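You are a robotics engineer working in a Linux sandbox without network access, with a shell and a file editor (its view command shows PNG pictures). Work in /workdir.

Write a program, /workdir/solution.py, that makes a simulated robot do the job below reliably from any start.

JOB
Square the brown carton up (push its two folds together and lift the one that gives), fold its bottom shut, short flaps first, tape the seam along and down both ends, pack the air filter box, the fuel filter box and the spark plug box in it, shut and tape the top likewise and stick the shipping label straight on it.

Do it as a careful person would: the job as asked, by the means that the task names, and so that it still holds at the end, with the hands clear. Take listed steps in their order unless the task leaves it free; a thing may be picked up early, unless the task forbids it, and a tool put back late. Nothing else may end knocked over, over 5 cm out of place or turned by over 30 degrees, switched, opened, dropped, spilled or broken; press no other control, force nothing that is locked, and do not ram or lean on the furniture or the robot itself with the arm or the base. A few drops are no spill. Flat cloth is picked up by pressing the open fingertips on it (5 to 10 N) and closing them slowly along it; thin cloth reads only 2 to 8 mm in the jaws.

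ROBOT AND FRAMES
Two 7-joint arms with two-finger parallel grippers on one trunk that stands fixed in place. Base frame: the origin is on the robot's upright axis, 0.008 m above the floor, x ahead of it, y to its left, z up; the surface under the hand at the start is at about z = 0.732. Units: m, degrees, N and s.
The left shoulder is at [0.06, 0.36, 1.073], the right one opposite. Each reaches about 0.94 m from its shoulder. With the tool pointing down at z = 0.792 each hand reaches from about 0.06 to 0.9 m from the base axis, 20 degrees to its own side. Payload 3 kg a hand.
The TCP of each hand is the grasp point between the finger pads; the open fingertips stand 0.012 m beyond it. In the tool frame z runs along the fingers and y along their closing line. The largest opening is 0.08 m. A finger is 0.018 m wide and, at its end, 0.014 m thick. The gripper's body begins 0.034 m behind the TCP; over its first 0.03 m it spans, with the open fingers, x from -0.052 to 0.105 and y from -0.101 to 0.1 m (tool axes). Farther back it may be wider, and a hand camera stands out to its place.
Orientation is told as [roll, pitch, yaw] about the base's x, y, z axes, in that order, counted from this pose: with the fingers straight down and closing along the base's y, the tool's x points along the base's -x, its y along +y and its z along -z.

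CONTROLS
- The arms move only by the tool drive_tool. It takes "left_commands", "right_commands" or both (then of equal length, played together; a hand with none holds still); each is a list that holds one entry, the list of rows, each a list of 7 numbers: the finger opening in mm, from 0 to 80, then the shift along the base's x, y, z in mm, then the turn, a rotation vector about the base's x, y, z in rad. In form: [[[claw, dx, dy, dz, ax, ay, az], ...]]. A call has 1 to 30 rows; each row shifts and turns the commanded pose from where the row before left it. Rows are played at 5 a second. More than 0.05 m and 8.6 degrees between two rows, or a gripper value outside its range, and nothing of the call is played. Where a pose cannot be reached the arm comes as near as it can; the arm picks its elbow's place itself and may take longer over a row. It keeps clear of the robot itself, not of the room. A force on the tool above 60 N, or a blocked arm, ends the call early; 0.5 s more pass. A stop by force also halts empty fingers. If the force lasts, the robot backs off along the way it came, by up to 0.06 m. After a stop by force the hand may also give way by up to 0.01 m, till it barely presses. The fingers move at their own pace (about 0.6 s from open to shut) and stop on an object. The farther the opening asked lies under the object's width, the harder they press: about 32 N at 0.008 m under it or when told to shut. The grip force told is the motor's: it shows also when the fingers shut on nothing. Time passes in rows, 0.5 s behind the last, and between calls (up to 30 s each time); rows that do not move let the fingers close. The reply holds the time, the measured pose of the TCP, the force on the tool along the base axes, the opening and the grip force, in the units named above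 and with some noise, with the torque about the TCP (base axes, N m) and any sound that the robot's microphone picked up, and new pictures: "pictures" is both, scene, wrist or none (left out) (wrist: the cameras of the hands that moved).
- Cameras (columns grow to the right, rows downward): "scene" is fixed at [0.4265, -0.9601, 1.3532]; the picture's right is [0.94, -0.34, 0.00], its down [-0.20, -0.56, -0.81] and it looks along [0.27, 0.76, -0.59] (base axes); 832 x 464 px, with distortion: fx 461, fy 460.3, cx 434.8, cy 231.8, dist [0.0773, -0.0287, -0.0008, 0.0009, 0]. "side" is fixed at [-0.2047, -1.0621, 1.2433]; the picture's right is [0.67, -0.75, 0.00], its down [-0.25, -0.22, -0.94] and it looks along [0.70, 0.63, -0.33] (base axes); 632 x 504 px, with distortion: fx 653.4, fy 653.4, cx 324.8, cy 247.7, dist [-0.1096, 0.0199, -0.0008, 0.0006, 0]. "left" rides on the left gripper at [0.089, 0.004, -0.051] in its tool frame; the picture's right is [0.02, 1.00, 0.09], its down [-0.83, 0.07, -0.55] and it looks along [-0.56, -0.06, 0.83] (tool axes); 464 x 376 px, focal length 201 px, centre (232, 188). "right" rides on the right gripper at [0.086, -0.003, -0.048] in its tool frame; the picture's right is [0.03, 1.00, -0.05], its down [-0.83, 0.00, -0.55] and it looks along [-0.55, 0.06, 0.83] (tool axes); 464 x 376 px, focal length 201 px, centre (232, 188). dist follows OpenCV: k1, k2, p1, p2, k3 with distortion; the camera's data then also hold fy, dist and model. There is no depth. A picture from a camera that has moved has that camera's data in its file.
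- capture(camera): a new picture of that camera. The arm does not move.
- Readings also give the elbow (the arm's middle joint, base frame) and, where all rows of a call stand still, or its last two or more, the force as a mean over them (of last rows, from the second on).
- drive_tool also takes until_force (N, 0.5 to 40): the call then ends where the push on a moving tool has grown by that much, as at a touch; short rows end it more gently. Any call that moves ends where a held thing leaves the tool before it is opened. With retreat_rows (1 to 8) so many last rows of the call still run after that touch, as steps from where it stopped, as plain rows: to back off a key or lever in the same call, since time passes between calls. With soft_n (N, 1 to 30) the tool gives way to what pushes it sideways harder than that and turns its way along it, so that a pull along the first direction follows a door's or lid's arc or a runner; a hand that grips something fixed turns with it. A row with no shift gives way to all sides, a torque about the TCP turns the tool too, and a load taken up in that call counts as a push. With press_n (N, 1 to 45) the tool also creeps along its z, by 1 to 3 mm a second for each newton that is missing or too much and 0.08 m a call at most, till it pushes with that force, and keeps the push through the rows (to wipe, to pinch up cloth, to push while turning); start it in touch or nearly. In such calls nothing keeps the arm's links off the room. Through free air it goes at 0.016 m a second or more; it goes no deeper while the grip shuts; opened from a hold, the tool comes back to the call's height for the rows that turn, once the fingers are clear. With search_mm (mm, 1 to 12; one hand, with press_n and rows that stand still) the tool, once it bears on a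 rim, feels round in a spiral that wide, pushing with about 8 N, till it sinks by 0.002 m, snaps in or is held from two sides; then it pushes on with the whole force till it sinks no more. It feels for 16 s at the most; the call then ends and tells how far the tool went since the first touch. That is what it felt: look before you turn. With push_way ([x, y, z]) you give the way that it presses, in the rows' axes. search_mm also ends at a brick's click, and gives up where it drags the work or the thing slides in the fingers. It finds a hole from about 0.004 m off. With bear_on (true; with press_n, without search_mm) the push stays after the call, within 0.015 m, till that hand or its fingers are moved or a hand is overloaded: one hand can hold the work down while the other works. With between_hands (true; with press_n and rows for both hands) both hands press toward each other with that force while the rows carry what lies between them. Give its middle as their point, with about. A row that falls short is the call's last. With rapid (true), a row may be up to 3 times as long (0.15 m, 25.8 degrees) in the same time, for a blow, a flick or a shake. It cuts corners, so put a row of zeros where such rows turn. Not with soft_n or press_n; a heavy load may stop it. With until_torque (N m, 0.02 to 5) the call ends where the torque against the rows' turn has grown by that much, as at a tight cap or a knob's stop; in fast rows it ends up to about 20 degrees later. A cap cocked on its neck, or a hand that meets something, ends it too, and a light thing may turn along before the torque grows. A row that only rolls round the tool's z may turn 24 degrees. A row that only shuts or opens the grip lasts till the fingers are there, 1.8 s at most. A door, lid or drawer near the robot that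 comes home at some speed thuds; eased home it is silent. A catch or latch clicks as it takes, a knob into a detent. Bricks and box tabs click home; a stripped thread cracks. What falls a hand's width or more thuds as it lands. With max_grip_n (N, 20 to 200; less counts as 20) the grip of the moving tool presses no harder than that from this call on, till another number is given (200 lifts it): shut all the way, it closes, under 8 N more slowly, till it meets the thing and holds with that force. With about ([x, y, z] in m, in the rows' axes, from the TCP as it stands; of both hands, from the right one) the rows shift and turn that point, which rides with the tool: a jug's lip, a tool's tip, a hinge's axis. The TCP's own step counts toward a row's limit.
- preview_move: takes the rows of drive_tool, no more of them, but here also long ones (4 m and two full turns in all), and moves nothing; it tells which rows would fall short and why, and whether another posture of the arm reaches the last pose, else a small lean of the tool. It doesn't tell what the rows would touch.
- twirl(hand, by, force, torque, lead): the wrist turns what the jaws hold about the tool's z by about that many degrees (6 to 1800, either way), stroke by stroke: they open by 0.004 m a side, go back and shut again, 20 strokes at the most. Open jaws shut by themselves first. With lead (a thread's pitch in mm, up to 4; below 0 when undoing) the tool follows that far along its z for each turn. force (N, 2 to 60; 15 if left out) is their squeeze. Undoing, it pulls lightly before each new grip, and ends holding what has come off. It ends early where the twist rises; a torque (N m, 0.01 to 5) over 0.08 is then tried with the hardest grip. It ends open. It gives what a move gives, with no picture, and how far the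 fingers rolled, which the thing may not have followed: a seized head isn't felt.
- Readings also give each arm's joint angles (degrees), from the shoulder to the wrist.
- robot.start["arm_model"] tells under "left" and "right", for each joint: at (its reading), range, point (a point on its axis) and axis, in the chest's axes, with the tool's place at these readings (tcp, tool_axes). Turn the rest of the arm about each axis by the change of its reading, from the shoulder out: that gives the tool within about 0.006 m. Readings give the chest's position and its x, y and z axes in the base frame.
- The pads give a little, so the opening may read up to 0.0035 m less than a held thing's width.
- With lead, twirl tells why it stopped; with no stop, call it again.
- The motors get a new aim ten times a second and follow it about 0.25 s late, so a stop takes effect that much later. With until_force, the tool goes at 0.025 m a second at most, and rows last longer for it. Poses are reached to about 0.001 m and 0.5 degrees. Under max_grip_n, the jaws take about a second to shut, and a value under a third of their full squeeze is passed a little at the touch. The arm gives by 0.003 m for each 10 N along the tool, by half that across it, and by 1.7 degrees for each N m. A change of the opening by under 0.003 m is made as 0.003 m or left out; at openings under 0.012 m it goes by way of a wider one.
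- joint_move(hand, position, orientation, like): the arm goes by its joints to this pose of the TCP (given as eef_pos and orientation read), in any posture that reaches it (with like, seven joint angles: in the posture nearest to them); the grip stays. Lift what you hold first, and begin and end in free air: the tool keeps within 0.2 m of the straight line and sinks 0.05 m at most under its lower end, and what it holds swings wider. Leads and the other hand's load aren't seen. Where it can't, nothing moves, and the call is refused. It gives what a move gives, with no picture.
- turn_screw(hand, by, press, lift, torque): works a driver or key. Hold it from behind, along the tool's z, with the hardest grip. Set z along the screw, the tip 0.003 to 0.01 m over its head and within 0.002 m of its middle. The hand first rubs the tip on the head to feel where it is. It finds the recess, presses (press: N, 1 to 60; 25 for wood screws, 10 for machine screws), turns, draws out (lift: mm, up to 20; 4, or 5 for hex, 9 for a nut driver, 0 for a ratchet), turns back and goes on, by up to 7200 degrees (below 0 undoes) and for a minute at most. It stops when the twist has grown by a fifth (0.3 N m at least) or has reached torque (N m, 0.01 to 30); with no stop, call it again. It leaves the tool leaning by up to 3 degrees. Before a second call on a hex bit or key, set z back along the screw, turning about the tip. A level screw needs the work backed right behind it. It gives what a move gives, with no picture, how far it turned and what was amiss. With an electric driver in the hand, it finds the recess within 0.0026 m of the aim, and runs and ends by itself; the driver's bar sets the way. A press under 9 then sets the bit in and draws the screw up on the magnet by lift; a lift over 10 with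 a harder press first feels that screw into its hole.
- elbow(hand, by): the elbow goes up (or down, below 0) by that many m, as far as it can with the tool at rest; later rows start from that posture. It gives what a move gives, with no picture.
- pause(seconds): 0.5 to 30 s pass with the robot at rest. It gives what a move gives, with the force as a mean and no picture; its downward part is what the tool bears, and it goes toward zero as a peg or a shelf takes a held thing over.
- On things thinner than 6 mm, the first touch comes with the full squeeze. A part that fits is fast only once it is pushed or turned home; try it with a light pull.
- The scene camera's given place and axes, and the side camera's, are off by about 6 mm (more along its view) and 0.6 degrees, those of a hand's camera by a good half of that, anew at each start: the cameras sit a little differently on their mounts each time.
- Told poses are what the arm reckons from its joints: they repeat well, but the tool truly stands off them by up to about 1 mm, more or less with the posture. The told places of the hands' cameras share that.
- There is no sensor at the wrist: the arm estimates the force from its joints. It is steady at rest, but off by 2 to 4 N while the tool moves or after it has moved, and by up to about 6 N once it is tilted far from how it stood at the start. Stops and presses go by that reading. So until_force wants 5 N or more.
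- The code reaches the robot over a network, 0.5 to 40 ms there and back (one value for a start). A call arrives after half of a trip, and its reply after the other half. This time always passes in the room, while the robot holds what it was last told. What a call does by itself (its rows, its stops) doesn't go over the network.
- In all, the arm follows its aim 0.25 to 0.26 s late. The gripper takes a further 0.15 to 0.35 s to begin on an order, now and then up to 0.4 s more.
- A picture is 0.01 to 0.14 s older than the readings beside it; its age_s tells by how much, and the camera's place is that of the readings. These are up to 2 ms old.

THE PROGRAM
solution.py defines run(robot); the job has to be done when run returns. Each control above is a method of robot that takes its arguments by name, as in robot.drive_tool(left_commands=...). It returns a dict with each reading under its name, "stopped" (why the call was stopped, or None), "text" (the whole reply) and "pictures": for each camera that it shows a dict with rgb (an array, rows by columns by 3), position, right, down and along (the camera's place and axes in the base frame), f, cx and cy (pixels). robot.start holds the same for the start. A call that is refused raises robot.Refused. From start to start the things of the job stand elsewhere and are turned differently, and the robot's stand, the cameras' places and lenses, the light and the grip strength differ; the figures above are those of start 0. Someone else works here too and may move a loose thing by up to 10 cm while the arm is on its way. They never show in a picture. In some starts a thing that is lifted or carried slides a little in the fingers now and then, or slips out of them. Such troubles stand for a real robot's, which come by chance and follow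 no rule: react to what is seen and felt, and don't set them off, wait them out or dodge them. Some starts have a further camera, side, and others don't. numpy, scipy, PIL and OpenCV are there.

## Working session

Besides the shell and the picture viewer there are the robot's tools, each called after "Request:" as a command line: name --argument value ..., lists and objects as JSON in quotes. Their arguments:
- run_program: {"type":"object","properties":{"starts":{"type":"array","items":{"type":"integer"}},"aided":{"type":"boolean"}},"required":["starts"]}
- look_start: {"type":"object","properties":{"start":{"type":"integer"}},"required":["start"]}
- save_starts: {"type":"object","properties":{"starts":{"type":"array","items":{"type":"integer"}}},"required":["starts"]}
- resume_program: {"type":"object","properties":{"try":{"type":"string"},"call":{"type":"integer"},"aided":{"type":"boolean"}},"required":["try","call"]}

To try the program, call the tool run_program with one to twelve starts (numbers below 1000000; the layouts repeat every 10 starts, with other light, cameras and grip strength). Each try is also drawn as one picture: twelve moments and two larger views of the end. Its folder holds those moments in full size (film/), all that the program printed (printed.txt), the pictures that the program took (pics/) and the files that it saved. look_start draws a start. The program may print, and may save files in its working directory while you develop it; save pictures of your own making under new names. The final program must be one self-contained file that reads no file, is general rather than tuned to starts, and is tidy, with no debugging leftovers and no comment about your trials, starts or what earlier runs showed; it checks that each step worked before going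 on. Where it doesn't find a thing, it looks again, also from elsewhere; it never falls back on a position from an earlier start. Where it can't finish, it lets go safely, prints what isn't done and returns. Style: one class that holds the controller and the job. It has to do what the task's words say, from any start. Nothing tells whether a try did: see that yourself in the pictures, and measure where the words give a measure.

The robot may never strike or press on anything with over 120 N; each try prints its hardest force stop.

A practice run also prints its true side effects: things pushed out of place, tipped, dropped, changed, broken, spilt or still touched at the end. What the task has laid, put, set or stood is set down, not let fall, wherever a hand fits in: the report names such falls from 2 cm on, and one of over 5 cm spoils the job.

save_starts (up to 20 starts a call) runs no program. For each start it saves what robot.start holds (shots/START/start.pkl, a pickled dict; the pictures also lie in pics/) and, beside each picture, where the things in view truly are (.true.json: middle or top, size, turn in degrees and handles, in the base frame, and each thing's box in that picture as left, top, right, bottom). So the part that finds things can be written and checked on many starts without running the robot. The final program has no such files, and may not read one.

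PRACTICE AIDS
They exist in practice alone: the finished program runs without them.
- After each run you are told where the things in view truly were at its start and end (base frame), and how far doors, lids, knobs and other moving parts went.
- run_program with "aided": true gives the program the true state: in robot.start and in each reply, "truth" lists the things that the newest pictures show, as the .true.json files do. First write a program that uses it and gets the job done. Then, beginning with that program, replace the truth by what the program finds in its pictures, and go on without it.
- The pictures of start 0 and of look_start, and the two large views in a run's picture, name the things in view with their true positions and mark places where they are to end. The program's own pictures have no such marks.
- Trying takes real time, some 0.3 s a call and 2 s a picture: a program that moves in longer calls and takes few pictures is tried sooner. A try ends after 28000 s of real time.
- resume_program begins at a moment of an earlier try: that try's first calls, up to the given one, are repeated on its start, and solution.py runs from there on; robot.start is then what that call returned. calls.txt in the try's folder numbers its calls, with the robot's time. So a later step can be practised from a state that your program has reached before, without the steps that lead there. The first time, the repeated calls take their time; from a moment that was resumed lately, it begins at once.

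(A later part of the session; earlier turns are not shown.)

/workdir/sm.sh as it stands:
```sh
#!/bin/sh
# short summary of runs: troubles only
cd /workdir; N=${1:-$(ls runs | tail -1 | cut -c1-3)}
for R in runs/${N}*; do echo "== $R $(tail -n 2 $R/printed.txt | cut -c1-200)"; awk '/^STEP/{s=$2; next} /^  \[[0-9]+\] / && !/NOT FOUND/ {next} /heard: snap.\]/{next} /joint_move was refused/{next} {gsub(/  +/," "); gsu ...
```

Request:
run_program --starts '[31,34,35,37,38,39]' --aided true

```text
start 31: the program ran to its end; ended at 1277 s after 575 calls; force stops 0; side effects: none; picture: runs/100_start31/film.png
truly, at the start (base frame, m): air filter box middle [0.618, -0.2, 0.762], turned 130.0 degrees; brown carton inside top [0.712, -0.359, 0.822], turned -107.0 degrees; fuel filter box middle [0.798, -0.079, 0.762], turned -23.0 degrees; spark plug box middle [0.736, -0.163, 0.757], turned -96.0 degrees; shipping label middle [0.918, -0.122, 0.819], turned -97.0 degrees; brown carton back bottom flap middle [0.626, -0.489, 0.754], turned to 0.0 degrees (shut 90.0, open 0.0); brown carton right bottom flap middle [0.619, -0.524, 0.748], turned to -0.0 degrees (shut 90.0, open 0.0); brown carton front bottom flap middle [0.67, -0.346, 0.745], turned to 0.0 degrees (shut 90.0, open 0.0); brown carton left bottom flap middle [0.684, -0.314, 0.752], turned to 0.0 degrees (shut 90.0, open 0.0); brown carton back wall middle [0.71, -0.516, 0.754], turned to 178.0 degrees (shut 90.0, open 0.0); brown carton right wall middle [0.7, -0.55, 0.748], turned to 2.0 degrees (shut 90.0, open 0.0)
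truly, at the end (base frame, m): brown carton middle [0.668, -0.011, 0.796], turned 172.0 degrees; air filter box middle [0.679, 0.067, 0.766], turned 82.0 degrees; brown carton inside top [0.68, 0.065, 0.751], turned 172.0 degrees; fuel filter box middle [0.68, 0.063, 0.803], turned 82.0 degrees; spark plug box middle [0.628, 0.073, 0.764], turned -101.0 degrees; shipping label middle [0.676, 0.092, 0.848], turned -99.0 degrees; brown carton right wall middle [0.566, 0.082, 0.796], turned to 87.9 degrees (shut 90.0, open 0.0); brown carton back top flap middle [0.68, 0.104, 0.846], turned to 90.3 degrees (shut 90.0, open 0.0); brown carton back wall middle [0.686, 0.142, 0.796], turned to 92.1 degrees (shut 90.0, open 0.0)
truly, parts that move: brown carton back bottom flap turns from 90 (shut) to 0 (open) degrees: 0 at the start, -86.6 to 90.4 on the way, 90 at the end; brown carton right bottom flap turns from 90 (shut) to 0 (open) degrees: -0 at the start, -0 to 151.7 on the way, 89.7 at the end; brown carton front bottom flap turns from 90 (shut) to 0 (open) degrees: 0 at the start, -88.5 to 90.3 on the way, 90 at the end; brown carton left bottom flap turns from 90 (shut) to 0 (open) degrees: 0 at the start, 0 to 149.4 on the way, 89.7 at the end; brown carton back wall turns from 90 (shut) to 0 (open) degrees: 178 at the start, 45.3 to 178 on the way, 92.1 at the end; brown carton right wall turns from 90 (shut) to 0 (open) degrees: 2 at the start, 2 to 134.7 on the way, 87.9 at the end; brown carton right top flap turns from 90 (shut) to 0 (open) degrees: -0 at the start, -0 to 148.1 on the way, 90 at the end; brown carton back top flap turns from 90 (shut) to 0 (open) degrees: 0 at the start, -86.4 to 90.3 on the way, 90.3 at the end

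start 34: the program ran to its end; ended at 815 s after 379 calls; force stops 0; side effects: spark plug box was let fall 3 cm into its place; picture: runs/100_start34/film.png
truly, at the start (base frame, m): brown carton middle [0.715, -0.127, 0.746], turned -93.0 degrees; air filter box middle [0.621, 0.074, 0.764], turned 13.0 degrees; brown carton inside top [0.671, -0.124, 0.823], turned -93.0 degrees; fuel filter box middle [0.771, 0.091, 0.764], turned -116.0 degrees; spark plug box middle [0.753, 0.312, 0.758], turned -92.0 degrees; shipping label middle [0.873, 0.174, 0.82], turned -87.0 degrees; brown carton back bottom flap middle [0.619, -0.272, 0.755], turned to 0.0 degrees (shut 90.0, open 0.0); brown carton front bottom flap middle [0.627, -0.122, 0.746], turned to 0.0 degrees (shut 90.0, open 0.0); brown carton back wall middle [0.707, -0.277, 0.755], turned to 178.0 degrees (shut 90.0, open 0.0); brown carton right bottom flap middle [0.621, -0.307, 0.749], turned to -0.0 degrees (shut 90.0, open 0.0); brown carton left bottom flap middle [0.633, -0.087, 0.753], turned to 0.0 degrees (shut 90.0, open 0.0); brown carton left wall middle [0.717, -0.092, 0.753], turned to 2.0 degrees (shut 90.0, open 0.0); brown carton back top flap middle [0.796, -0.281, 0.755], turned to 0.0 degrees (shut 90.0, open 0.0); brown carton front top flap middle [0.804, -0.132, 0.746], turned to 0.0 degrees (shut 90.0, open 0.0); brown carton left top flap middle [0.802, -0.096, 0.753], turned to 0.0 degrees (shut 90.0, open 0.0)
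truly, at the end (base frame, m): brown carton middle [0.641, -0.093, 0.797], turned 168.0 degrees; air filter box middle [0.585, 0.335, 0.764], turned 13.0 degrees; brown carton inside top [0.658, -0.018, 0.752], turned 168.0 degrees; fuel filter box middle [0.828, 0.335, 0.764], turned -116.0 degrees; spark plug box middle [0.651, -0.078, 0.766], turned -15.0 degrees; shipping label middle [0.873, 0.174, 0.82], turned -87.0 degrees; brown carton back top flap middle [0.677, 0.087, 0.872], turned to -51.2 degrees (shut 90.0, open 0.0); brown carton right top flap middle [0.547, 0.006, 0.882], turned to 0.0 degrees (shut 90.0, open 0.0); brown carton back wall middle [0.67, 0.058, 0.797], turned to 91.7 degrees (shut 90.0, open 0.0); brown carton right wall middle [0.547, 0.006, 0.797], turned to 88.3 degrees (shut 90.0, open 0.0); brown carton front top flap middle [0.635, -0.123, 0.871], turned to -51.5 degrees (shut 90.0, open 0.0); brown carton left top flap middle [0.765, -0.042, 0.882], turned to -0.0 degrees (shut 90.0, open 0.0); brown carton right bottom flap middle [0.584, -0.001, 0.75], turned to 90.0 degrees (shut 90.0, open 0.0); brown carton back bottom flap middle [0.662, 0.02, 0.747], turned to 90.3 degrees (shut 90.0, open 0.0)
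truly, parts that move: brown carton back bottom flap turns from 90 (shut) to 0 (open) degrees: 0 at the start, -88.1 to 90.4 on the way, 90.3 at the end; brown carton front bottom flap turns from 90 (shut) to 0 (open) degrees: 0 at the start, -87.6 to 90.5 on the way, 90.3 at the end; brown carton back wall turns from 90 (shut) to 0 (open) degrees: 178 at the start, 45.5 to 178 on the way, 91.7 at the end; brown carton right bottom flap turns from 90 (shut) to 0 (open) degrees: -0 at the start, -0 to 148.6 on the way, 90 at the end; brown carton left bottom flap turns from 90 (shut) to 0 (open) degrees: 0 at the start, 0 to 154.3 on the way, 90 at the end; brown carton left wall turns from 90 (shut) to 0 (open) degrees: 2 at the start, 2 to 134.5 on the way, 88.3 at the end; brown carton back top flap turns from 90 (shut) to 0 (open) degrees: 0 at the start, -87.2 to 2.6 on the way, -51.2 at the end; brown carton front top flap turns from 90 (shut) to 0 (open) degrees: 0 at the start, -87.7 to 1.4 on the way, -51.5 at the end

start 35: the program ran to its end; ended at 960 s after 506 calls; force stops 0; side effects: none; picture: runs/100_start35/film.png
truly, at the start (base frame, m): brown carton middle [0.7, -0.161, 0.742], turned -59.0 degrees; air filter box middle [0.595, 0.088, 0.761], turned 113.0 degrees; brown carton inside top [0.662, -0.184, 0.818], turned -59.0 degrees; fuel filter box middle [0.834, 0.032, 0.761], turned 166.0 degrees; spark plug box middle [0.685, 0.201, 0.755], turned -113.0 degrees; shipping label middle [0.905, 0.224, 0.815], turned -95.0 degrees; brown carton left bottom flap middle [0.609, -0.174, 0.748], turned to 0.0 degrees (shut 90.0, open 0.0); brown carton front bottom flap middle [0.624, -0.207, 0.742], turned to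 0.0 degrees (shut 90.0, open 0.0); label feeder middle [0.931, 0.222, 0.777], turned -95.0 degrees; brown carton back bottom flap middle [0.701, -0.335, 0.751], turned to 0.0 degrees (shut 90.0, open 0.0); brown carton right bottom flap middle [0.723, -0.363, 0.744], turned to -0.0 degrees (shut 90.0, open 0.0); brown carton left wall middle [0.682, -0.131, 0.748], turned to 2.0 degrees (shut 90.0, open 0.0); brown carton back wall middle [0.777, -0.289, 0.751], turned to 178.0 degrees (shut 90.0, open 0.0); brown carton right wall middle [0.796, -0.319, 0.744], turned to 2.0 degrees (shut 90.0, open 0.0); brown carton left top flap middle [0.755, -0.087, 0.748], turned to 0.0 degrees (shut 90.0, open 0.0); brown carton front top flap middle [0.776, -0.115, 0.742], turned to 0.0 degrees (shut 90.0, open 0.0)
truly, at the end (base frame, m): brown carton middle [0.604, -0.078, 0.866], turned -20.0 degrees; air filter box middle [0.588, 0.336, 0.761], turned 114.0 degrees; brown carton inside top [0.631, -0.005, 0.911], turned -20.0 degrees; fuel filter box middle [0.827, 0.337, 0.761], turned 166.0 degrees; spark plug box middle [0.732, 0.311, 0.755], turned -113.0 degrees; shipping label middle [0.905, 0.224, 0.815], turned -95.0 degrees; brown carton back bottom flap middle [0.653, 0.036, 0.94], turned to 53.1 degrees (shut 90.0, open 0.0); brown carton left bottom flap middle [0.564, 0.017, 0.91], turned to 94.3 degrees (shut 90.0, open 0.0); brown carton left wall middle [0.529, 0.032, 0.866], turned to 87.4 degrees (shut 90.0, open 0.0); brown carton back wall middle [0.663, 0.064, 0.866], turned to 92.6 degrees (shut 90.0, open 0.0); brown carton front bottom flap middle [0.615, -0.049, 0.94], turned to 53.2 degrees (shut 90.0, open 0.0); brown carton right bottom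 flap middle [0.704, -0.03, 0.913], turned to 89.4 degrees (shut 90.0, open 0.0); brown carton left top flap middle [0.529, 0.032, 0.781], turned to 0.1 degrees (shut 90.0, open 0.0)
truly, parts that move: brown carton left bottom flap turns from 90 (shut) to 0 (open) degrees: 0 at the start, 0 to 155 on the way, 94.3 at the end; brown carton front bottom flap turns from 90 (shut) to 0 (open) degrees: 0 at the start, -87.9 to 90.3 on the way, 53.2 at the end; brown carton back bottom flap turns from 90 (shut) to 0 (open) degrees: 0 at the start, -88.9 to 90.3 on the way, 53.1 at the end; brown carton right bottom flap turns from 90 (shut) to 0 (open) degrees: -0 at the start, -0 to 147.2 on the way, 89.4 at the end; brown carton left wall turns from 90 (shut) to 0 (open) degrees: 2 at the start, 2 to 135 on the way, 87.4 at the end; brown carton back wall turns from 90 (shut) to 0 (open) degrees: 178 at the start, 45 to 178 on the way, 92.6 at the end; brown carton right wall turns from 90 (shut) to 0 (open) degrees: 2 at the start, 2 to 135 on the way, 87.4 at the end; brown carton left top flap turns from 90 (shut) to 0 (open) degrees: 0 at the start, 0 to 0.1 on the way, 0.1 at the end

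start 37: the program ran to its end; ended at 778 s after 445 calls; force stops 0; side effects: none; picture: runs/100_start37/film.png
truly, at the start (base frame, m): brown carton middle [0.726, -0.034, 0.739], turned -82.0 degrees; air filter box middle [0.591, 0.195, 0.759], turned 64.0 degrees; brown carton inside top [0.682, -0.041, 0.816], turned -82.0 degrees; fuel filter box middle [0.64, 0.332, 0.759], turned 108.0 degrees; spark plug box middle [0.894, 0.14, 0.752], turned 132.0 degrees; shipping label middle [0.85, 0.282, 0.812], turned -80.0 degrees; brown carton back bottom flap middle [0.659, -0.195, 0.748], turned to 0.0 degrees (shut 90.0, open 0.0); brown carton right bottom flap middle [0.668, -0.229, 0.742], turned to -0.0 degrees (shut 90.0, open 0.0); brown carton front bottom flap middle [0.638, -0.047, 0.739], turned to 0.0 degrees (shut 90.0, open 0.0); brown carton left bottom flap middle [0.637, -0.011, 0.746], turned to 0.0 degrees (shut 90.0, open 0.0); brown carton back wall middle [0.747, -0.183, 0.748], turned to 178.0 degrees (shut 90.0, open 0.0); brown carton right wall middle [0.752, -0.217, 0.742], turned to 2.0 degrees (shut 90.0, open 0.0); brown carton left wall middle [0.721, 0.001, 0.746], turned to 2.0 degrees (shut 90.0, open 0.0); brown carton back top flap middle [0.835, -0.17, 0.748], turned to 0.0 degrees (shut 90.0, open 0.0); brown carton right top flap middle [0.836, -0.205, 0.742], turned to -0.0 degrees (shut 90.0, open 0.0); brown carton front top flap middle [0.814, -0.021, 0.739], turned to 0.0 degrees (shut 90.0, open 0.0)
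truly, at the end (base frame, m): brown carton middle [0.649, -0.091, 0.864], turned -5.0 degrees; air filter box middle [0.541, 0.311, 0.759], turned 94.0 degrees; brown carton inside top [0.656, -0.015, 0.908], turned -5.0 degrees; fuel filter box middle [0.64, 0.332, 0.759], turned 108.0 degrees; spark plug box middle [0.78, 0.408, 0.752], turned 132.0 degrees; shipping label middle [0.85, 0.282, 0.812], turned -80.0 degrees; red tape gun middle [0.888, -0.428, 0.766], turned 45.0 degrees; brown carton front bottom flap middle [0.652, -0.061, 0.937], turned to 53.3 degrees (shut 90.0, open 0.0); brown carton right bottom flap middle [0.733, -0.02, 0.908], turned to 94.4 degrees (shut 90.0, open 0.0); brown carton back bottom flap middle [0.667, 0.031, 0.937], turned to 53.3 degrees (shut 90.0, open 0.0); brown carton left bottom flap middle [0.586, -0.009, 0.911], turned to 89.0 degrees (shut 90.0, open 0.0); brown carton right wall middle [0.771, -0.025, 0.864], turned to 87.4 degrees (shut 90.0, open 0.0); brown carton left wall middle [0.548, -0.004, 0.864], turned to 87.4 degrees (shut 90.0, open 0.0); brown carton back wall middle [0.67, 0.061, 0.864], turned to 92.6 degrees (shut 90.0, open 0.0); brown carton front top flap middle [0.649, -0.091, 0.775], turned to 0.1 degrees (shut 90.0, open 0.0); brown carton right top flap middle [0.771, -0.026, 0.779], turned to 0.0 degrees (shut 90.0, open 0.0)
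truly, parts that move: brown carton back bottom flap turns from 90 (shut) to 0 (open) degrees: 0 at the start, -87.6 to 90.3 on the way, 53.3 at the end; brown carton right bottom flap turns from 90 (shut) to 0 (open) degrees: -0 at the start, -0 to 155.2 on the way, 94.4 at the end; brown carton front bottom flap turns from 90 (shut) to 0 (open) degrees: 0 at the start, -87.3 to 90.3 on the way, 53.3 at the end; brown carton left bottom flap turns from 90 (shut) to 0 (open) degrees: 0 at the start, 0 to 146.3 on the way, 89 at the end; brown carton back wall turns from 90 (shut) to 0 (open) degrees: 178 at the start, 45 to 178 on the way, 92.6 at the end; brown carton right wall turns from 90 (shut) to 0 (open) degrees: 2 at the start, 2 to 135 on the way, 87.4 at the end; brown carton left wall turns from 90 (shut) to 0 (open) degrees: 2 at the start, 2 to 135 on the way, 87.4 at the end; brown carton back top flap turns from 90 (shut) to 0 (open) degrees: 0 at the start, 0 to 0.7 on the way, 0.6 at the end

start 38: the program ran to its end; ended at 1302 s after 575 calls; force stops 0; side effects: none; picture: runs/100_start38/film.png
truly, at the start (base frame, m): brown carton middle [0.662, -0.298, 0.745], turned -68.0 degrees; air filter box middle [0.61, 0.009, 0.763], turned 96.0 degrees; brown carton inside top [0.62, -0.314, 0.822], turned -68.0 degrees; fuel filter box middle [0.884, -0.201, 0.763], turned -73.0 degrees; spark plug box middle [0.716, -0.054, 0.757], turned -37.0 degrees; shipping label middle [0.905, -0.04, 0.819], turned -90.0 degrees; brown carton front bottom flap middle [0.579, -0.331, 0.745], turned to 0.0 degrees (shut 90.0, open 0.0); brown carton left bottom flap middle [0.57, -0.297, 0.752], turned to 0.0 degrees (shut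 90.0, open 0.0); brown carton back bottom flap middle [0.634, -0.47, 0.754], turned to 0.0 degrees (shut 90.0, open 0.0); brown carton right bottom flap middle [0.65, -0.501, 0.748], turned to -0.0 degrees (shut 90.0, open 0.0); brown carton left wall middle [0.649, -0.265, 0.752], turned to 2.0 degrees (shut 90.0, open 0.0); brown carton back wall middle [0.717, -0.438, 0.754], turned to 178.0 degrees (shut 90.0, open 0.0); brown carton right wall middle [0.729, -0.47, 0.748], turned to 2.0 degrees (shut 90.0, open 0.0); brown carton left top flap middle [0.728, -0.234, 0.752], turned to 0.0 degrees (shut 90.0, open 0.0); brown carton front top flap middle [0.744, -0.266, 0.745], turned to 0.0 degrees (shut 90.0, open 0.0); brown carton back top flap middle [0.799, -0.405, 0.754], turned to 0.0 degrees (shut 90.0, open 0.0)
truly, at the end (base frame, m): brown carton middle [0.629, 0.051, 0.796], turned 168.0 degrees; air filter box middle [0.643, 0.128, 0.766], turned 79.0 degrees; fuel filter box middle [0.645, 0.127, 0.805], turned -101.0 degrees; spark plug box middle [0.591, 0.137, 0.764], turned -101.0 degrees; shipping label middle [0.641, 0.15, 0.848], turned -102.0 degrees; brown carton right top flap middle [0.569, 0.143, 0.843], turned to 90.0 degrees (shut 90.0, open 0.0); brown carton right wall middle [0.532, 0.149, 0.796], turned to 87.5 degrees (shut 90.0, open 0.0); brown carton back top flap middle [0.646, 0.165, 0.846], turned to 90.3 degrees (shut 90.0, open 0.0); brown carton back wall middle [0.654, 0.203, 0.796], turned to 92.5 degrees (shut 90.0, open 0.0); brown carton right bottom flap middle [0.569, 0.143, 0.749], turned to 89.7 degrees (shut 90.0, open 0.0); red tape gun middle [0.675, -0.67, 0.772], turned 46.0 degrees; brown carton front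 top flap middle [0.637, 0.088, 0.846], turned to 90.3 degrees (shut 90.0, open 0.0); brown carton back bottom flap middle [0.646, 0.165, 0.745], turned to 90.0 degrees (shut 90.0, open 0.0)
truly, parts that move: brown carton front bottom flap turns from 90 (shut) to 0 (open) degrees: 0 at the start, -87.8 to 90.3 on the way, 90 at the end; brown carton left bottom flap turns from 90 (shut) to 0 (open) degrees: 0 at the start, 0 to 146.7 on the way, 89.7 at the end; brown carton back bottom flap turns from 90 (shut) to 0 (open) degrees: 0 at the start, -87.5 to 90.4 on the way, 90 at the end; brown carton right bottom flap turns from 90 (shut) to 0 (open) degrees: -0 at the start, -0 to 153.1 on the way, 89.7 at the end; brown carton left wall turns from 90 (shut) to 0 (open) degrees: 2 at the start, 2 to 135 on the way, 87.5 at the end; brown carton back wall turns from 90 (shut) to 0 (open) degrees: 178 at the start, 45 to 178 on the way, 92.5 at the end; brown carton right wall turns from 90 (shut) to 0 (open) degrees: 2 at the start, 2 to 135 on the way, 87.5 at the end; brown carton left top flap turns from 90 (shut) to 0 (open) degrees: 0 at the start, -1.1 to 154.8 on the way, 94.2 at the end

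start 39: the program ran to its end; ended at 1100 s after 561 calls; force stops 0; side effects: none; picture: runs/100_start39/film.png
truly, at the start (base frame, m): brown carton middle [0.72, -0.077, 0.74], turned -84.0 degrees; air filter box middle [0.787, 0.089, 0.76], turned 13.0 degrees; brown carton inside top [0.676, -0.082, 0.817], turned -84.0 degrees; fuel filter box middle [0.902, 0.119, 0.76], turned -57.0 degrees; spark plug box middle [0.595, 0.175, 0.753], turned 97.0 degrees; shipping label middle [0.841, 0.239, 0.813], turned -88.0 degrees; brown carton back bottom flap middle [0.647, -0.235, 0.749], turned to 0.0 degrees (shut 90.0, open 0.0); brown carton front bottom flap middle [0.632, -0.086, 0.74], turned to 0.0 degrees (shut 90.0, open 0.0); brown carton right bottom flap middle [0.655, -0.27, 0.743], turned to -0.0 degrees (shut 90.0, open 0.0); brown carton left bottom flap middle [0.632, -0.051, 0.746], turned to 0.0 degrees (shut 90.0, open 0.0); brown carton back wall middle [0.736, -0.226, 0.749], turned to 178.0 degrees (shut 90.0, open 0.0); brown carton right wall middle [0.739, -0.262, 0.743], turned to 2.0 degrees (shut 90.0, open 0.0); brown carton left wall middle [0.717, -0.042, 0.746], turned to 2.0 degrees (shut 90.0, open 0.0); brown carton back top flap middle [0.824, -0.217, 0.749], turned to 0.0 degrees (shut 90.0, open 0.0); brown carton right top flap middle [0.824, -0.253, 0.743], turned to -0.0 degrees (shut 90.0, open 0.0); brown carton front top flap middle [0.809, -0.068, 0.74], turned to 0.0 degrees (shut 90.0, open 0.0)
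truly, at the end (base frame, m): brown carton middle [0.649, -0.162, 0.865], turned -6.0 degrees; air filter box middle [0.732, 0.359, 0.76], turned 13.0 degrees; fuel filter box middle [0.732, 0.24, 0.76], turned -27.0 degrees; spark plug box middle [0.588, 0.288, 0.753], turned 97.0 degrees; shipping label middle [0.841, 0.239, 0.813], turned -88.0 degrees; red tape gun middle [0.795, -0.495, 0.767], turned 11.0 degrees; brown carton front bottom flap middle [0.652, -0.131, 0.938], turned to 53.3 degrees (shut 90.0, open 0.0); brown carton back bottom flap middle [0.666, -0.04, 0.938], turned to 53.3 degrees (shut 90.0, open 0.0); brown carton left bottom flap middle [0.585, -0.079, 0.911], turned to 89.9 degrees (shut 90.0, open 0.0); brown carton right bottom flap middle [0.732, -0.092, 0.909], turned to 93.1 degrees (shut 90.0, open 0.0); brown carton left wall middle [0.547, -0.074, 0.865], turned to 88.2 degrees (shut 90.0, open 0.0); brown carton back wall middle [0.669, -0.01, 0.865], turned to 91.8 degrees (shut 90.0, open 0.0); brown carton right wall middle [0.77, -0.097, 0.865], turned to 88.2 degrees (shut 90.0, open 0.0)
truly, parts that move: brown carton back bottom flap turns from 90 (shut) to 0 (open) degrees: 0 at the start, -87.5 to 90.3 on the way, 53.3 at the end; brown carton front bottom flap turns from 90 (shut) to 0 (open) degrees: 0 at the start, -88 to 90.3 on the way, 53.3 at the end; brown carton right bottom flap turns from 90 (shut) to 0 (open) degrees: -0 at the start, -0 to 153.1 on the way, 93.1 at the end; brown carton left bottom flap turns from 90 (shut) to 0 (open) degrees: 0 at the start, 0 to 148 on the way, 89.9 at the end; brown carton back wall turns from 90 (shut) to 0 (open) degrees: 178 at the start, 45 to 178 on the way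, 91.8 at the end; brown carton right wall turns from 90 (shut) to 0 (open) degrees: 2 at the start, 2 to 135 on the way, 88.2 at the end; brown carton left wall turns from 90 (shut) to 0 (open) degrees: 2 at the start, 2 to 135 on the way, 88.2 at the end; brown carton back top flap turns from 90 (shut) to 0 (open) degrees: 0 at the start, 0 to 0.3 on the way, 0.3 at the end
```

```bash
cd /workdir && ./sm.sh 100 22
```

```text
== runs/100_start31 
22:END (call 575, t 1277, cpu 28)
== runs/100_start34 
12:pack: the spark plug box does not lie well in the carton
12: [339] spark v[337, 339] [0.23, 0.23, 0.0] NOT FOUND
12: [347] spark v[341, 343, 345, 347] [0.33, 0.35, 0.0] NOT FOUND
12:pack: the spark plug box cannot be got at
12: [361] spark v[359, 361] [0.26, 0.23, 0.0] NOT FOUND
12: [369] spark v[363, 365, 367, 369] [0.47, 0.51, 0.0] NOT FOUND
12:pack: the spark plug box cannot be got at
12:RuntimeError: the spark plug box cannot be got at
== runs/100_start35 
9: [254] drive_tool F4 stopped in row 29 (right hand): the held thing left the tool; the commanded pose is now the measured one ['heard: thud']
9:fetch_gun: it slipped out of the fingers
9: [262] gun v[259, 262] [0.0, 0.31, 0.12] NOT FOUND
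9: [270] gun v[264, 266, 268, 270] [0.0, 0.13, 0.11] NOT FOUND
9: [278] gun v[272, 274, 276, 278] [0.0, 0.09, 0.06] NOT FOUND
9:fetch_gun: the gun is not to be found
9: [284] gun v[282, 284] [0.0, 0.14, 0.12] NOT FOUND
9: [292] gun v[286, 288, 290, 292] [0.0, 0.13, 0.12] NOT FOUND
9: [300] gun v[294, 296, 298, 300] [0.0, 0.08, 0.06] NOT FOUND
9:fetch_gun: the gun is not to be found
9: [306] gun v[304, 306] [0.0, 0.25, 0.11] NOT FOUND
9: [314] gun v[308, 310, 312, 314] [0.0, 0.12, 0.11] NOT FOUND
9: [322] gun v[316, 318, 320, 322] [0.0, 0.08, 0.04] NOT FOUND
9:fetch_gun: the gun is not to be found
9:tape_seam: the gun is not to be found
9: [330] gun v[328, 330] [0.0, 0.24, 0.12] NOT FOUND
9: [338] gun v[332, 334, 336, 338] [0.0, 0.12, 0.12] NOT FOUND
9: [346] gun v[340, 342, 344, 346] [0.0, 0.1, 0.05] NOT FOUND
9:fetch_gun: the gun is not to be found
9: [352] gun v[350, 352] [0.0, 0.29, 0.11] NOT FOUND
9: [360] gun v[354, 356, 358, 360] [0.0, 0.12, 0.12] NOT FOUND
9: [368] gun v[362, 364, 366, 368] [0.0, 0.1, 0.05] NOT FOUND
== runs/100_start37 
9:fetch_gun: a place is out of reach of the right hand
9:fetch_gun: a place is out of reach of the right hand
9:fetch_gun: a place is out of reach of the right hand
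9:fetch_gun: a place is out of reach of the right hand
9:tape_seam: a place is out of reach of the right hand
9:fetch_gun: a place is out of reach of the right hand
9:fetch_gun: a place is out of reach of the right hand
9:fetch_gun: a place is out of reach of the right hand
9:fetch_gun: a place is out of reach of the right hand
9:tape_seam: a place is out of reach of the right hand
9:fetch_gun: a place is out of reach of the right hand
9:fetch_gun: a place is out of reach of the right hand
9:fetch_gun: a place is out of reach of the right hand
9:fetch_gun: a place is out of reach of the right hand
9:tape_seam: a place is out of reach of the right hand
9:RuntimeError: a place is out of reach of the right hand
== runs/100_start38 
1: [69] drive_tool F2 stopped in row 12 (left hand): the held thing left the tool; the commanded pose is now the measured one []
1:clear_away: it slipped out of the fingers
22:END (call 574, t 1302, cpu 35)
== runs/100_start39 
9:fetch_gun: the gun has slid in the fingers
9:fetch_gun: the gun has slid in the fingers
9:fetch_gun: the gun has slid in the fingers
9:fetch_gun: the gun has slid in the fingers
9:tape_seam: the gun has slid in the fingers
9:fetch_gun: the gun has slid in the fingers
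9:fetch_gun: the gun has slid in the fingers
9:fetch_gun: the gun has slid in the fingers
9:fetch_gun: the gun has slid in the fingers
9:tape_seam: the gun has slid in the fingers
9:fetch_gun: the gun has slid in the fingers
9:fetch_gun: the gun has slid in the fingers
9:fetch_gun: the gun has slid in the fingers
9:fetch_gun: the gun has slid in the fingers
9:tape_seam: the gun has slid in the fingers
9:RuntimeError: the gun has slid in the fingers
```

```bash
cd /workdir && cat src/e_seeing.py
```

```text
    # ------------------------------------------------------------ seeing

    def picture(self, hand):
        picture = self.call('capture', camera=hand)['pictures'][hand]
        return self.developed(dict(picture, hand=hand, told=camera_pose(picture), tool=self.pose(hand),
                                   gap=self.gap(hand), other=self.joints(OTHER[hand])))

    def developed(self, view):
        """The view with what is known of its camera's place and colours applied."""
        hand = view['hand']
        gain, offset = self.balance.get(hand, (1, 0))
        view = dict(view, camera=corrected(view['told'], self.camera_error[hand]), smooth=view['rgb'].astype(np.float32),
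                    tones=(tones(view['rgb']) * gain + offset).astype(np.float32))
        return dict(view, free=unhidden(view, arm_spheres(OTHER[hand], view['other'][None])[0]))

    def view_from(self, hand, eye, target, body=None):
        """A view of a target from as near to a place as the arm gets, with the hand on the given side of its camera."""
        home = unit((SHOULDER[hand] - eye) * LEVEL)
        if body is None:
            body = home if unit(target - eye)[2] < -0.9 else (target - eye) * LEVEL
        poses = []
        for place in eye + np.arange(0, 0.4, 0.02)[:, None] * home:
            camera = aim(target - place, np.cross(body, target - place)) @ turn(X, -11)
            poses.append(opened(within((place, camera), inverse(self.mount[hand])), 80))
        joints, strain = easiest(hand, poses)
        tight = np.array([max(0.02 - clearance(spheres, self.obstacles()), 0) for spheres in arm_spheres(hand, joints)])
        self.travel(hand, [poses[np.argmin(strain + (tight / 0.01) ** 2 + 0.15 * np.arange(len(poses)))]])
        return self.picture(hand)

    def balance_colours(self, views):
        """Scales each camera's tones so that the table and the card read the same in both."""
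        places = GRID[(np.abs(GRID[..., 0] - 0.77) < 0.17) & (np.abs(GRID[..., 1] + 0.27) < 0.55)][::5] + self.table * Z
        for hand in HANDS:
            values = np.vstack([sample(tones(view['rgb']), pixels)[sample(view['free'], pixels) > 0.99]
                                for view in views if view['hand'] == hand for pixels in [project(view, places)]])
            table = np.median(values[values[:, 0] < np.percentile(values[:, 0], 45)], axis=0)
            warm = values[values[:, 0] > table[0] + 0.5]
            card = np.median(warm[warm[:, 0] >= np.percentile(warm[:, 0], 25)], axis=0) if len(warm) > 50 else table + 0.95 * X
            gain = np.array([0.95 / (card[0] - table[0])] * 2 + [1])
            middle = np.r_[(table + card)[:2] / 2, table[2]]
            self.balance[hand] = gain, [0.14, 0.06, 0] - gain * middle
        return [self.developed(view) for view in views]

    def find_table_edges(self, views):
        """The front, left and right edges, each as (inward normal, offset)."""
        chart = footprints(views, 'table', [self.table])
        chart[footprints(views, 'card', [self.table]) > 0] = 0

        def edge(yaw, cells):
            normal = turn(Z, yaw) @ X
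            depth = np.round(GRID[cells] @ normal / CELL).astype(int)
            behind = np.cumsum(np.bincount(depth - depth.min(), chart[cells])[::-1])[::-1]
            return behind.max(), yaw, normal, (depth.min() + behind.argmax()) * CELL

        middle = (GRID[..., 0] < 0.85) & (np.abs(GRID[..., 1] + 0.25) < 0.45)
        _, yaw, normal, offset = max((edge(yaw, middle) for yaw in np.arange(-30, 30.1, 0.5)), key=lambda e: e[0])
        strip = np.abs(GRID @ normal - offset - 0.17) < 0.15
        self.table_edges = [(normal, offset), edge(yaw - 90, strip & (GRID[..., 1] > -0.2))[2:],
                            edge(yaw + 90, strip & (GRID[..., 1] < -0.2))[2:]]

    def inset(self, points):
        """How far inside the table's edges the points lie."""
        return np.min([points @ normal - offset for normal, offset in self.table_edges], axis=0)

    def model(self, name, form):
        """The colour of a thing, the parts of it that have that colour, and the room that it takes.

        The form of a box is its scale, that of the carton the angle of its walls and its upper flaps.
        A thing's stance is 0 while it lies flat, 1 on its edge and 2 on its end.
        """
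        if name == 'feeder':
            return 'white', [WAITING_LABEL], [WAITING_LABEL, FEEDER_BODY]
        if name == 'label':
            return 'white', [LABEL_SHEET], [HANGING_LABEL]
        if name == 'board':
            return 'pale', [BOARD_FACE], [BOARD_FACE]
        if name == 'gun' and self.stances[name]:
            return 'tape', *[[within(GUN_ON_EDGE, part) for part in parts] for parts in ([GUN_HANDLE, *GUN_TAPE], GUN_BODY)]
        if name == 'gun':
            return 'red', GUN_RED_PARTS, GUN_BODY
        if name in GOODS:
            box = block((GOODS[name] * form[0])[[[0, 1, 2], [0, 2, 1], [1, 2, 0]][self.stances[name]]])
            return name, [box], [box]
        panels = standing_carton(self.middle, form[0], form[1:]) if self.middle else lying_carton(form[0])
        return 'card', panels, panels

    def note(self, name, frame, form=None):
        """Keeps a thing's place in mind; what lies in the carton goes along with it."""
        if name == 'carton' and self.middle == LID:
            for inside in [other for other in GOODS if self.in_carton(self.frames[other][0])]:
                self.note(inside, within(frame, within(inverse(self.frames[name]), self.frames[inside])))
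        self.frames[name] = frame
        self.forms[name] = np.array(self.forms[name] if form is None else form, float)
        self.boxes[name] = [within(frame, box) for box in self.model(name, self.forms[name])[2]]

    def search(self, name, views):
        """The rough x, y and yaw of a thing anywhere on the table, and how clearly it shows."""
        on_table = (self.inset(GRID) > -0.02) & (GRID @ self.table_edges[0][0] - self.table_edges[0][1] < 0.7)
        colour, parts, _ = self.model(name, self.forms[name])

        def chart(colour, *heights):
            return footprints(views, colour, self.table + np.array(heights))

        if name == 'feeder':
            white, dark = chart('white', FEEDER[2]), chart('dark', FEEDER[2])
            rim = [block((0.1, 0.016, 0), LABEL_OVERHANG, y) for y in (-0.05, 0.05)]
            return best_place(lambda yaw: on_table * (mean_under(white, stencil(parts, yaw))
                                                      + mean_under(dark, stencil(rim, yaw))) / 2, np.arange(-90, 90, 6))
        if name == 'board':
            pale, table = chart('pale', 0), chart('table', 0)
            foot, before = ([block((0.02, 0.42, 0), x)] for x in (0.01, -0.01))
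            beside = [block((0.02, 0.03, 0), 0.01, y) for y in (-0.23, 0.23)]
            return best_place(lambda yaw: on_table * (2 * mean_under(pale, stencil(foot, yaw)) + sum(
                mean_under(table, stencil(zone, yaw)) for zone in (before, beside))) / 4, np.arange(-45, 46, 2))
        points = np.vstack([corners(box) for box in parts])
        if name == 'gun':
            shows, yaws = chart(colour, 0.048), np.arange(-180, 180, 5)
            if self.stances[name]:
                parts = [block((0.126, 0.028, 0), 0.005), block((0.16, 0.048, 0), 0.16)]
        else:
            if name == 'carton' and self.middle:
                points = points[points[:, 2] < self.middle + LID]
                points[:, :2] = np.clip(points[:, :2], [-END_WALL, -SIDE_WALL], [END_WALL, SIDE_WALL])
            shows, yaws = chart(colour, 0.003, points[:, 2].max()), np.arange(-180, 0, 4 if name == 'carton' else 7.5)
            parts = [block(np.ptp(points, axis=0), *(points.min(0) + points.max(0))[:2] / 2)]
        return best_place(lambda yaw: on_table * stands_out(shows, parts, yaw), yaws)

    def in_carton(self, place):
        return self.middle == LID and (np.abs((place[:2] - self.frames['carton'][0][:2]) @ self.frames['carton'][1][:2, :2]) < [END_WALL, SIDE_WALL]).all()

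    def resting(self, name, place):
        """The frame of a thing that lies at an x, y and yaw: on the table, on the lid, in the carton or on a box in it."""
        level = self.table
        if name == 'label' and self.in_carton(place):
            level += 2 * LID
        elif name in GOODS and self.in_carton(place):
            under = [box for other in list(GOODS)[:list(GOODS).index(name)] for box in self.boxes[other]
                     if clearance(np.r_[place[:2], box[0][2], 0], [box]) < 0]
            level = max([level + 2 * CARD] + [middle[2] + half[2] for middle, _, half in under])
        return level_frame(*place, level)

    def shape(self, name, values):
        frame = self.resting(name, values[:3])
        return [within(frame, box) for box in self.model(name, values[3:3 + len(self.forms[name])])[1]]

    def fit(self, name, views, place):
        """The share of a thing's outline that the views show near a place, its stance, and the place and form that fit."""
        form = self.forms[name]
        freedom = [5, 20, 20, 20, 20] if name not in GOODS else [0.002] if name in self.homes else [0.05]
        spread = [0.02, 0.02, 10, *freedom[:len(form)]]
        values, share = fit_outline(views, lambda values: self.shape(name, values), self.model(name, form)[0], [*place, *form], spread)
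        return share * (name not in GOODS or abs(values[3] - 1) < 0.18), self.stances[name], values

    def locate(self, name, views):
        """Fits a thing to the views: as it lay last, or else as it shows best. Returns whether it was found."""
        last, stance = self.frames.get(name), self.stances[name]
        if name in GOODS:
            screens = [box for other in ('carton', 'feeder', *GOODS) if other != name for box in self.boxes.get(other, ())]
            views = [dict(view, screens=screens) for view in views]
        fits = [self.fit(name, views, place_of(last)) if last else (0, stance, None)]
        for self.stances[name] in STANCES.get(name, [0]) if fits[0][0] < 0.8 else ():
            place, score = self.search(name, views)
            if last and name in ('carton', 'label', *GOODS):
                place[2] = wrap(place[2], place_of(last)[2], 180)
            if score > 0.2:
                fits.append(self.fit(name, views, place))
        share, found, values = max(fits, key=lambda fit: fit[0] + 0.05 * (fit is fits[0]) + 0.05 * (fit[1] == stance))
        self.stances[name] = found if share > 0.5 else stance
        if share > 0.5:
            self.note(name, self.resting(name, values[:3]), values[3:])
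        return share > 0.5

    def check_gun_grip(self, views):
        """Sees how the gun truly lies between the fingers, where it can slide and swing."""
        grip = self.held['right'][1]

        def slipped(values):
            return grip[0] + [values[0], 0, values[1]], turn(Y, values[2]) @ grip[1], grip[2]

        def shape(values):
            return [within(within(self.pose('right'), inverse(slipped(values))), part) for part in GUN_TAPE]

        values, share = max((fit_outline(views, shape, 'tape', [0, 0, swing], [0.015, 0.002, 10], (24, 14, 7, 4, 3)) for swing in (0, -15, 15)),
                            key=lambda fit: fit[1] - abs(fit[0][2]) / 100)
        if share < 0.3:
            raise RuntimeError('the gun does not show in the hand')
        self.held['right'] = 'gun', slipped(values)
        if apart(slipped(values), gun_grip()) > 0.015:
            raise RuntimeError('the gun has slid in the fingers')

    def overview(self, shift=0.0):
        """Views of the whole table from above."""
        eyes = [(hand, np.array([0.7 - abs(shift), y + shift, 1.16]))
                for hand, y in (('right', -0.66), ('left', 0.0), ('left', 0.3), ('right', -0.33))]
        return [self.view_from(hand, eye, eye + 0.2 * X - Z) for hand, eye in eyes]

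    def flanking_views(self, name):
        """A view of a thing's last place from either side."""
        middle = np.mean([box[0] for box in self.boxes[name]], axis=0)
        return [self.view_from(hand, middle + [-0.12, 0.22 * SIDE[hand], 0.25], middle) for hand in HANDS]

    def find(self, name, views=None):
        """Looks for a thing in the given views, then round its last place, then over the whole table."""
        if not (views and self.locate(name, views)
                or name in self.frames and self.locate(name, self.flanking_views(name))
                or any(self.locate(name, self.overview(shift)) for shift in (0.06, -0.1))):
            raise RuntimeError(f'the {name} is not to be found')

    def find_all(self, views):
        self.find_table_edges(views)
        for name in THINGS:
            self.find(name, views)

    def confirm_carton(self):
        """Checks from where the hands stand that the carton has not been moved while they were on their way."""
        share, _, values = self.fit('carton', [self.picture(hand) for hand in HANDS], place_of(self.frames['carton']))
        if share < 0.3 or apart(self.resting('carton', values[:3]), self.frames['carton']) > 0.015:
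            self.find('carton')
            raise RuntimeError('the carton is not where it was')

    def calibrate_cameras(self):
        """Finds how the cameras truly sit on the hands, from views of the flat carton."""
        frame, views = self.frames['carton'], []
        for hand in HANDS:
            end = frame[0] + frame[1] @ X * (WIDTH / 2 - 0.1 * SIDE[hand])
            for eye, body in (((-0.03, 0, 0.34), (-1, 0.3, 0)), ((-0.08, 0.04, 0.2), (1, 0, 0)), ((-0.02, 0.15, 0.15), (0, -1, 0))):
                mirror = np.array([1, SIDE[hand], 1])
                views.append(self.view_from(hand, end + eye * mirror, end, body * mirror))

        def camera(view, values):
            return corrected(view['told'], values[4:].reshape(2, 6)[HANDS.index(view['hand'])])

        self.find('carton', views[3:4])
        values, share = fit_outline(views, lambda values: self.shape('carton', values), 'card',
                                       [*place_of(self.frames['carton']), FLAT_ANGLE, *np.zeros(12)],
                                       [0.02, 0.02, 5, 0.5] + ([0.005] * 3 + [0.007] * 3) * 2, (28, 16, 9, 5, 3, 3), camera)
        if share < 0.6:
            raise RuntimeError('the views of the carton do not agree')
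        self.camera_error = dict(zip(HANDS, values[4:].reshape(2, 6)))
        self.note('carton', level_frame(*values[:3], self.table), values[3:4])
```

```bash
cd /workdir && for s in 35 37 39; do echo == $s; awk '/^STEP 9/{p=1} p' runs/100_start$s/log.txt | head -14 | cut -c1-220; done; echo == 34;  awk '/^STEP 12/{p=1} p' runs/100_start34/log.txt | head -14 | cut -c1-220
```

```text
== 35
STEP 9 taping the bottom (call 241, t 540, cpu 18)
  [246] gun v[244, 246] [0.96] [  0.826  -0.504 -27.041] [] true at [-0.5  0.9 29.5] yaw 0.0
  [249] gun v[249] [0.93] [  0.828  -0.503 -27.601] [] true at [-1.5 -0.9 29.5] yaw 0.6
   [254] drive_tool F4 stopped in row 29 (right hand): the held thing left the tool; the commanded pose is now the measured one ['heard: thud']
fetch_gun: it slipped out of the fingers
  [262] gun v[259, 262] [0.0, 0.31, 0.12] NOT FOUND
  [270] gun v[264, 266, 268, 270] [0.0, 0.13, 0.11] NOT FOUND
  [278] gun v[272, 274, 276, 278] [0.0, 0.09, 0.06] NOT FOUND
fetch_gun: the gun is not to be found
  [284] gun v[282, 284] [0.0, 0.14, 0.12] NOT FOUND
  [292] gun v[286, 288, 290, 292] [0.0, 0.13, 0.12] NOT FOUND
  [300] gun v[294, 296, 298, 300] [0.0, 0.08, 0.06] NOT FOUND
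fetch_gun: the gun is not to be found
  [306] gun v[304, 306] [0.0, 0.25, 0.11] NOT FOUND
== 37
STEP 9 taping the bottom (call 234, t 522, cpu 21)
  [239] gun v[237, 239] [0.97] [ 0.83  -0.504 46.532] [] true at [-1.1 -0.3 28.9] yaw 0.5
  [241] gun v[241] [1.0] [ 0.83  -0.504 46.571] [] true at [-1.2 -0.1 28.9] yaw 0.4
fetch_gun: a place is out of reach of the right hand
  [252] gun v[252] [0.99] [ 0.83  -0.504 46.57 ] [] true at [-2.   0.1 28.9] yaw 0.4
  [256] gun v[254, 256] [0.96] [ 0.83  -0.504 46.508] [] true at [-1.9  0.1 28.9] yaw 0.5
  [258] gun v[258] [0.99] [ 0.83  -0.504 46.405] [] true at [-1.4 -0.5 28.9] yaw 0.6
fetch_gun: a place is out of reach of the right hand
  [269] gun v[269] [0.99] [ 0.831 -0.503 46.244] [] true at [-1.   0.1 28.9] yaw -0.2
  [273] gun v[271, 273] [0.96] [ 0.831 -0.503 46.332] [] true at [-0.9  0.2 28.9] yaw -0.3
  [275] gun v[275] [1.0] [ 0.83  -0.504 46.251] [] true at [-0.5  0.  28.9] yaw -0.3
fetch_gun: a place is out of reach of the right hand
  [286] gun v[286] [1.0] [ 0.831 -0.504 46.137] [] true at [-1.6 -0.2 28.9] yaw -0.1
  [290] gun v[288, 290] [0.96] [ 0.831 -0.504 46.171] [] true at [-1.7 -0.2 28.9] yaw -0.2
== 39
STEP 9 taping the bottom (call 240, t 535, cpu 21)
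  [245] gun v[243, 245] [0.97] [ 0.707 -0.514 21.87 ] [] true at [-0.7  0.3 28.4] yaw 0.1
  [248] gun v[248] [0.97] [ 0.708 -0.513 22.029] [] true at [-2.   0.  28.4] yaw -0.0
  [257] carton v[255, 257] [0.89] [ 0.658 -0.085 -5.86 ] [88.7 53.6 89.1 52.6 90. ] true th 88.2 at [  0.9  -1.1 126.1] yaw -0.0 tilt 0.0 flaps [53, 93, 53, 90]
  [259] grip v[259] [0.03, 0.79, 0.04] [-3.2  0.   1. ] -30.6
fetch_gun: the gun has slid in the fingers
  [267] gun v[267] [0.96] [ 0.709 -0.514 21.684] [] true at [-4.8 -0.2 28.4] yaw 0.3
  [271] gun v[269, 271] [0.97] [ 0.706 -0.515 21.149] [] true at [-1.  -0.7 28.4] yaw 0.9
  [274] gun v[274] [0.96] [ 0.707 -0.515 21.364] [] true at [-2.6 -0.6 28.4] yaw 0.6
  [283] carton v[281, 283] [0.88] [ 0.658 -0.085 -5.854] [88.5 53.7 88.9 52.8 90. ] true th 88.2 at [  0.8  -1.1 126.1] yaw -0.0 tilt 0.0 flaps [53, 93, 53, 90]
  [285] grip v[285] [0.89, 0.89, 0.03] [-2.   0.   1.4] -21.9
fetch_gun: the gun has slid in the fingers
  [293] gun v[293] [0.97] [ 0.71  -0.513 21.353] [] true at [-3.4 -0.2 28.4] yaw -0.4
  [297] gun v[295, 297] [0.97] [ 0.707 -0.513 20.753] [] true at [-0.4 -0.7 28.4] yaw 0.2
== 34
STEP 12 packing the spark plug box (call 308, t 692, cpu 21)
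  [312] spark  v[310, 312] [0.83] [  0.752   0.312 -91.608] [0.96] true at [ 0.3  0.6 13.1] yaw -0.4 scale 0.976 tilt 0
  [314] spark  v[314] [1.0] [  0.753   0.311 -91.458] [0.98] true at [-1.3  0.4 13.1] yaw -0.5 scale 0.976 tilt 0
  [327] carton v[327] [0.97] [  0.657  -0.014 -11.179] [ 92.3 -55.2  -2.6 -50.2  -1.8] true th 88.3 at [-0.1  2.  52. ] yaw 0.1 tilt 0.0 flaps [-52, 0, -51, 0]
  [329] release spa 27.3 gap 27.1 F 4.3
  [333] spark  v[333] [0.0, 1.0, 0.35] [  0.651  -0.079 -15.198] [0.98] true at [ 0.   1.  14.2] yaw 0.2 scale 0.976 tilt 0
pack: the spark plug box does not lie well in the carton
  [339] spark  v[337, 339] [0.23, 0.23, 0.0] NOT FOUND
  [347] spark  v[341, 343, 345, 347] [0.33, 0.35, 0.0] NOT FOUND
  [355] spark  v[349, 351, 353, 355] [0.74, 0.73, 0.0] [  0.65   -0.077 -15.704] [0.98] true at [ 0.9 -0.9 14.2] yaw 0.7 scale 0.976 tilt 0
pack: the spark plug box cannot be got at
  [361] spark  v[359, 361] [0.26, 0.23, 0.0] NOT FOUND
  [369] spark  v[363, 365, 367, 369] [0.47, 0.51, 0.0] NOT FOUND
  [377] spark  v[371, 373, 375, 377] [0.75, 0.75, 0.03] [  0.651  -0.077 -15.34 ] [0.98] true at [ 0.6 -1.1 14.2] yaw 0.3 scale 0.976 tilt 0
```

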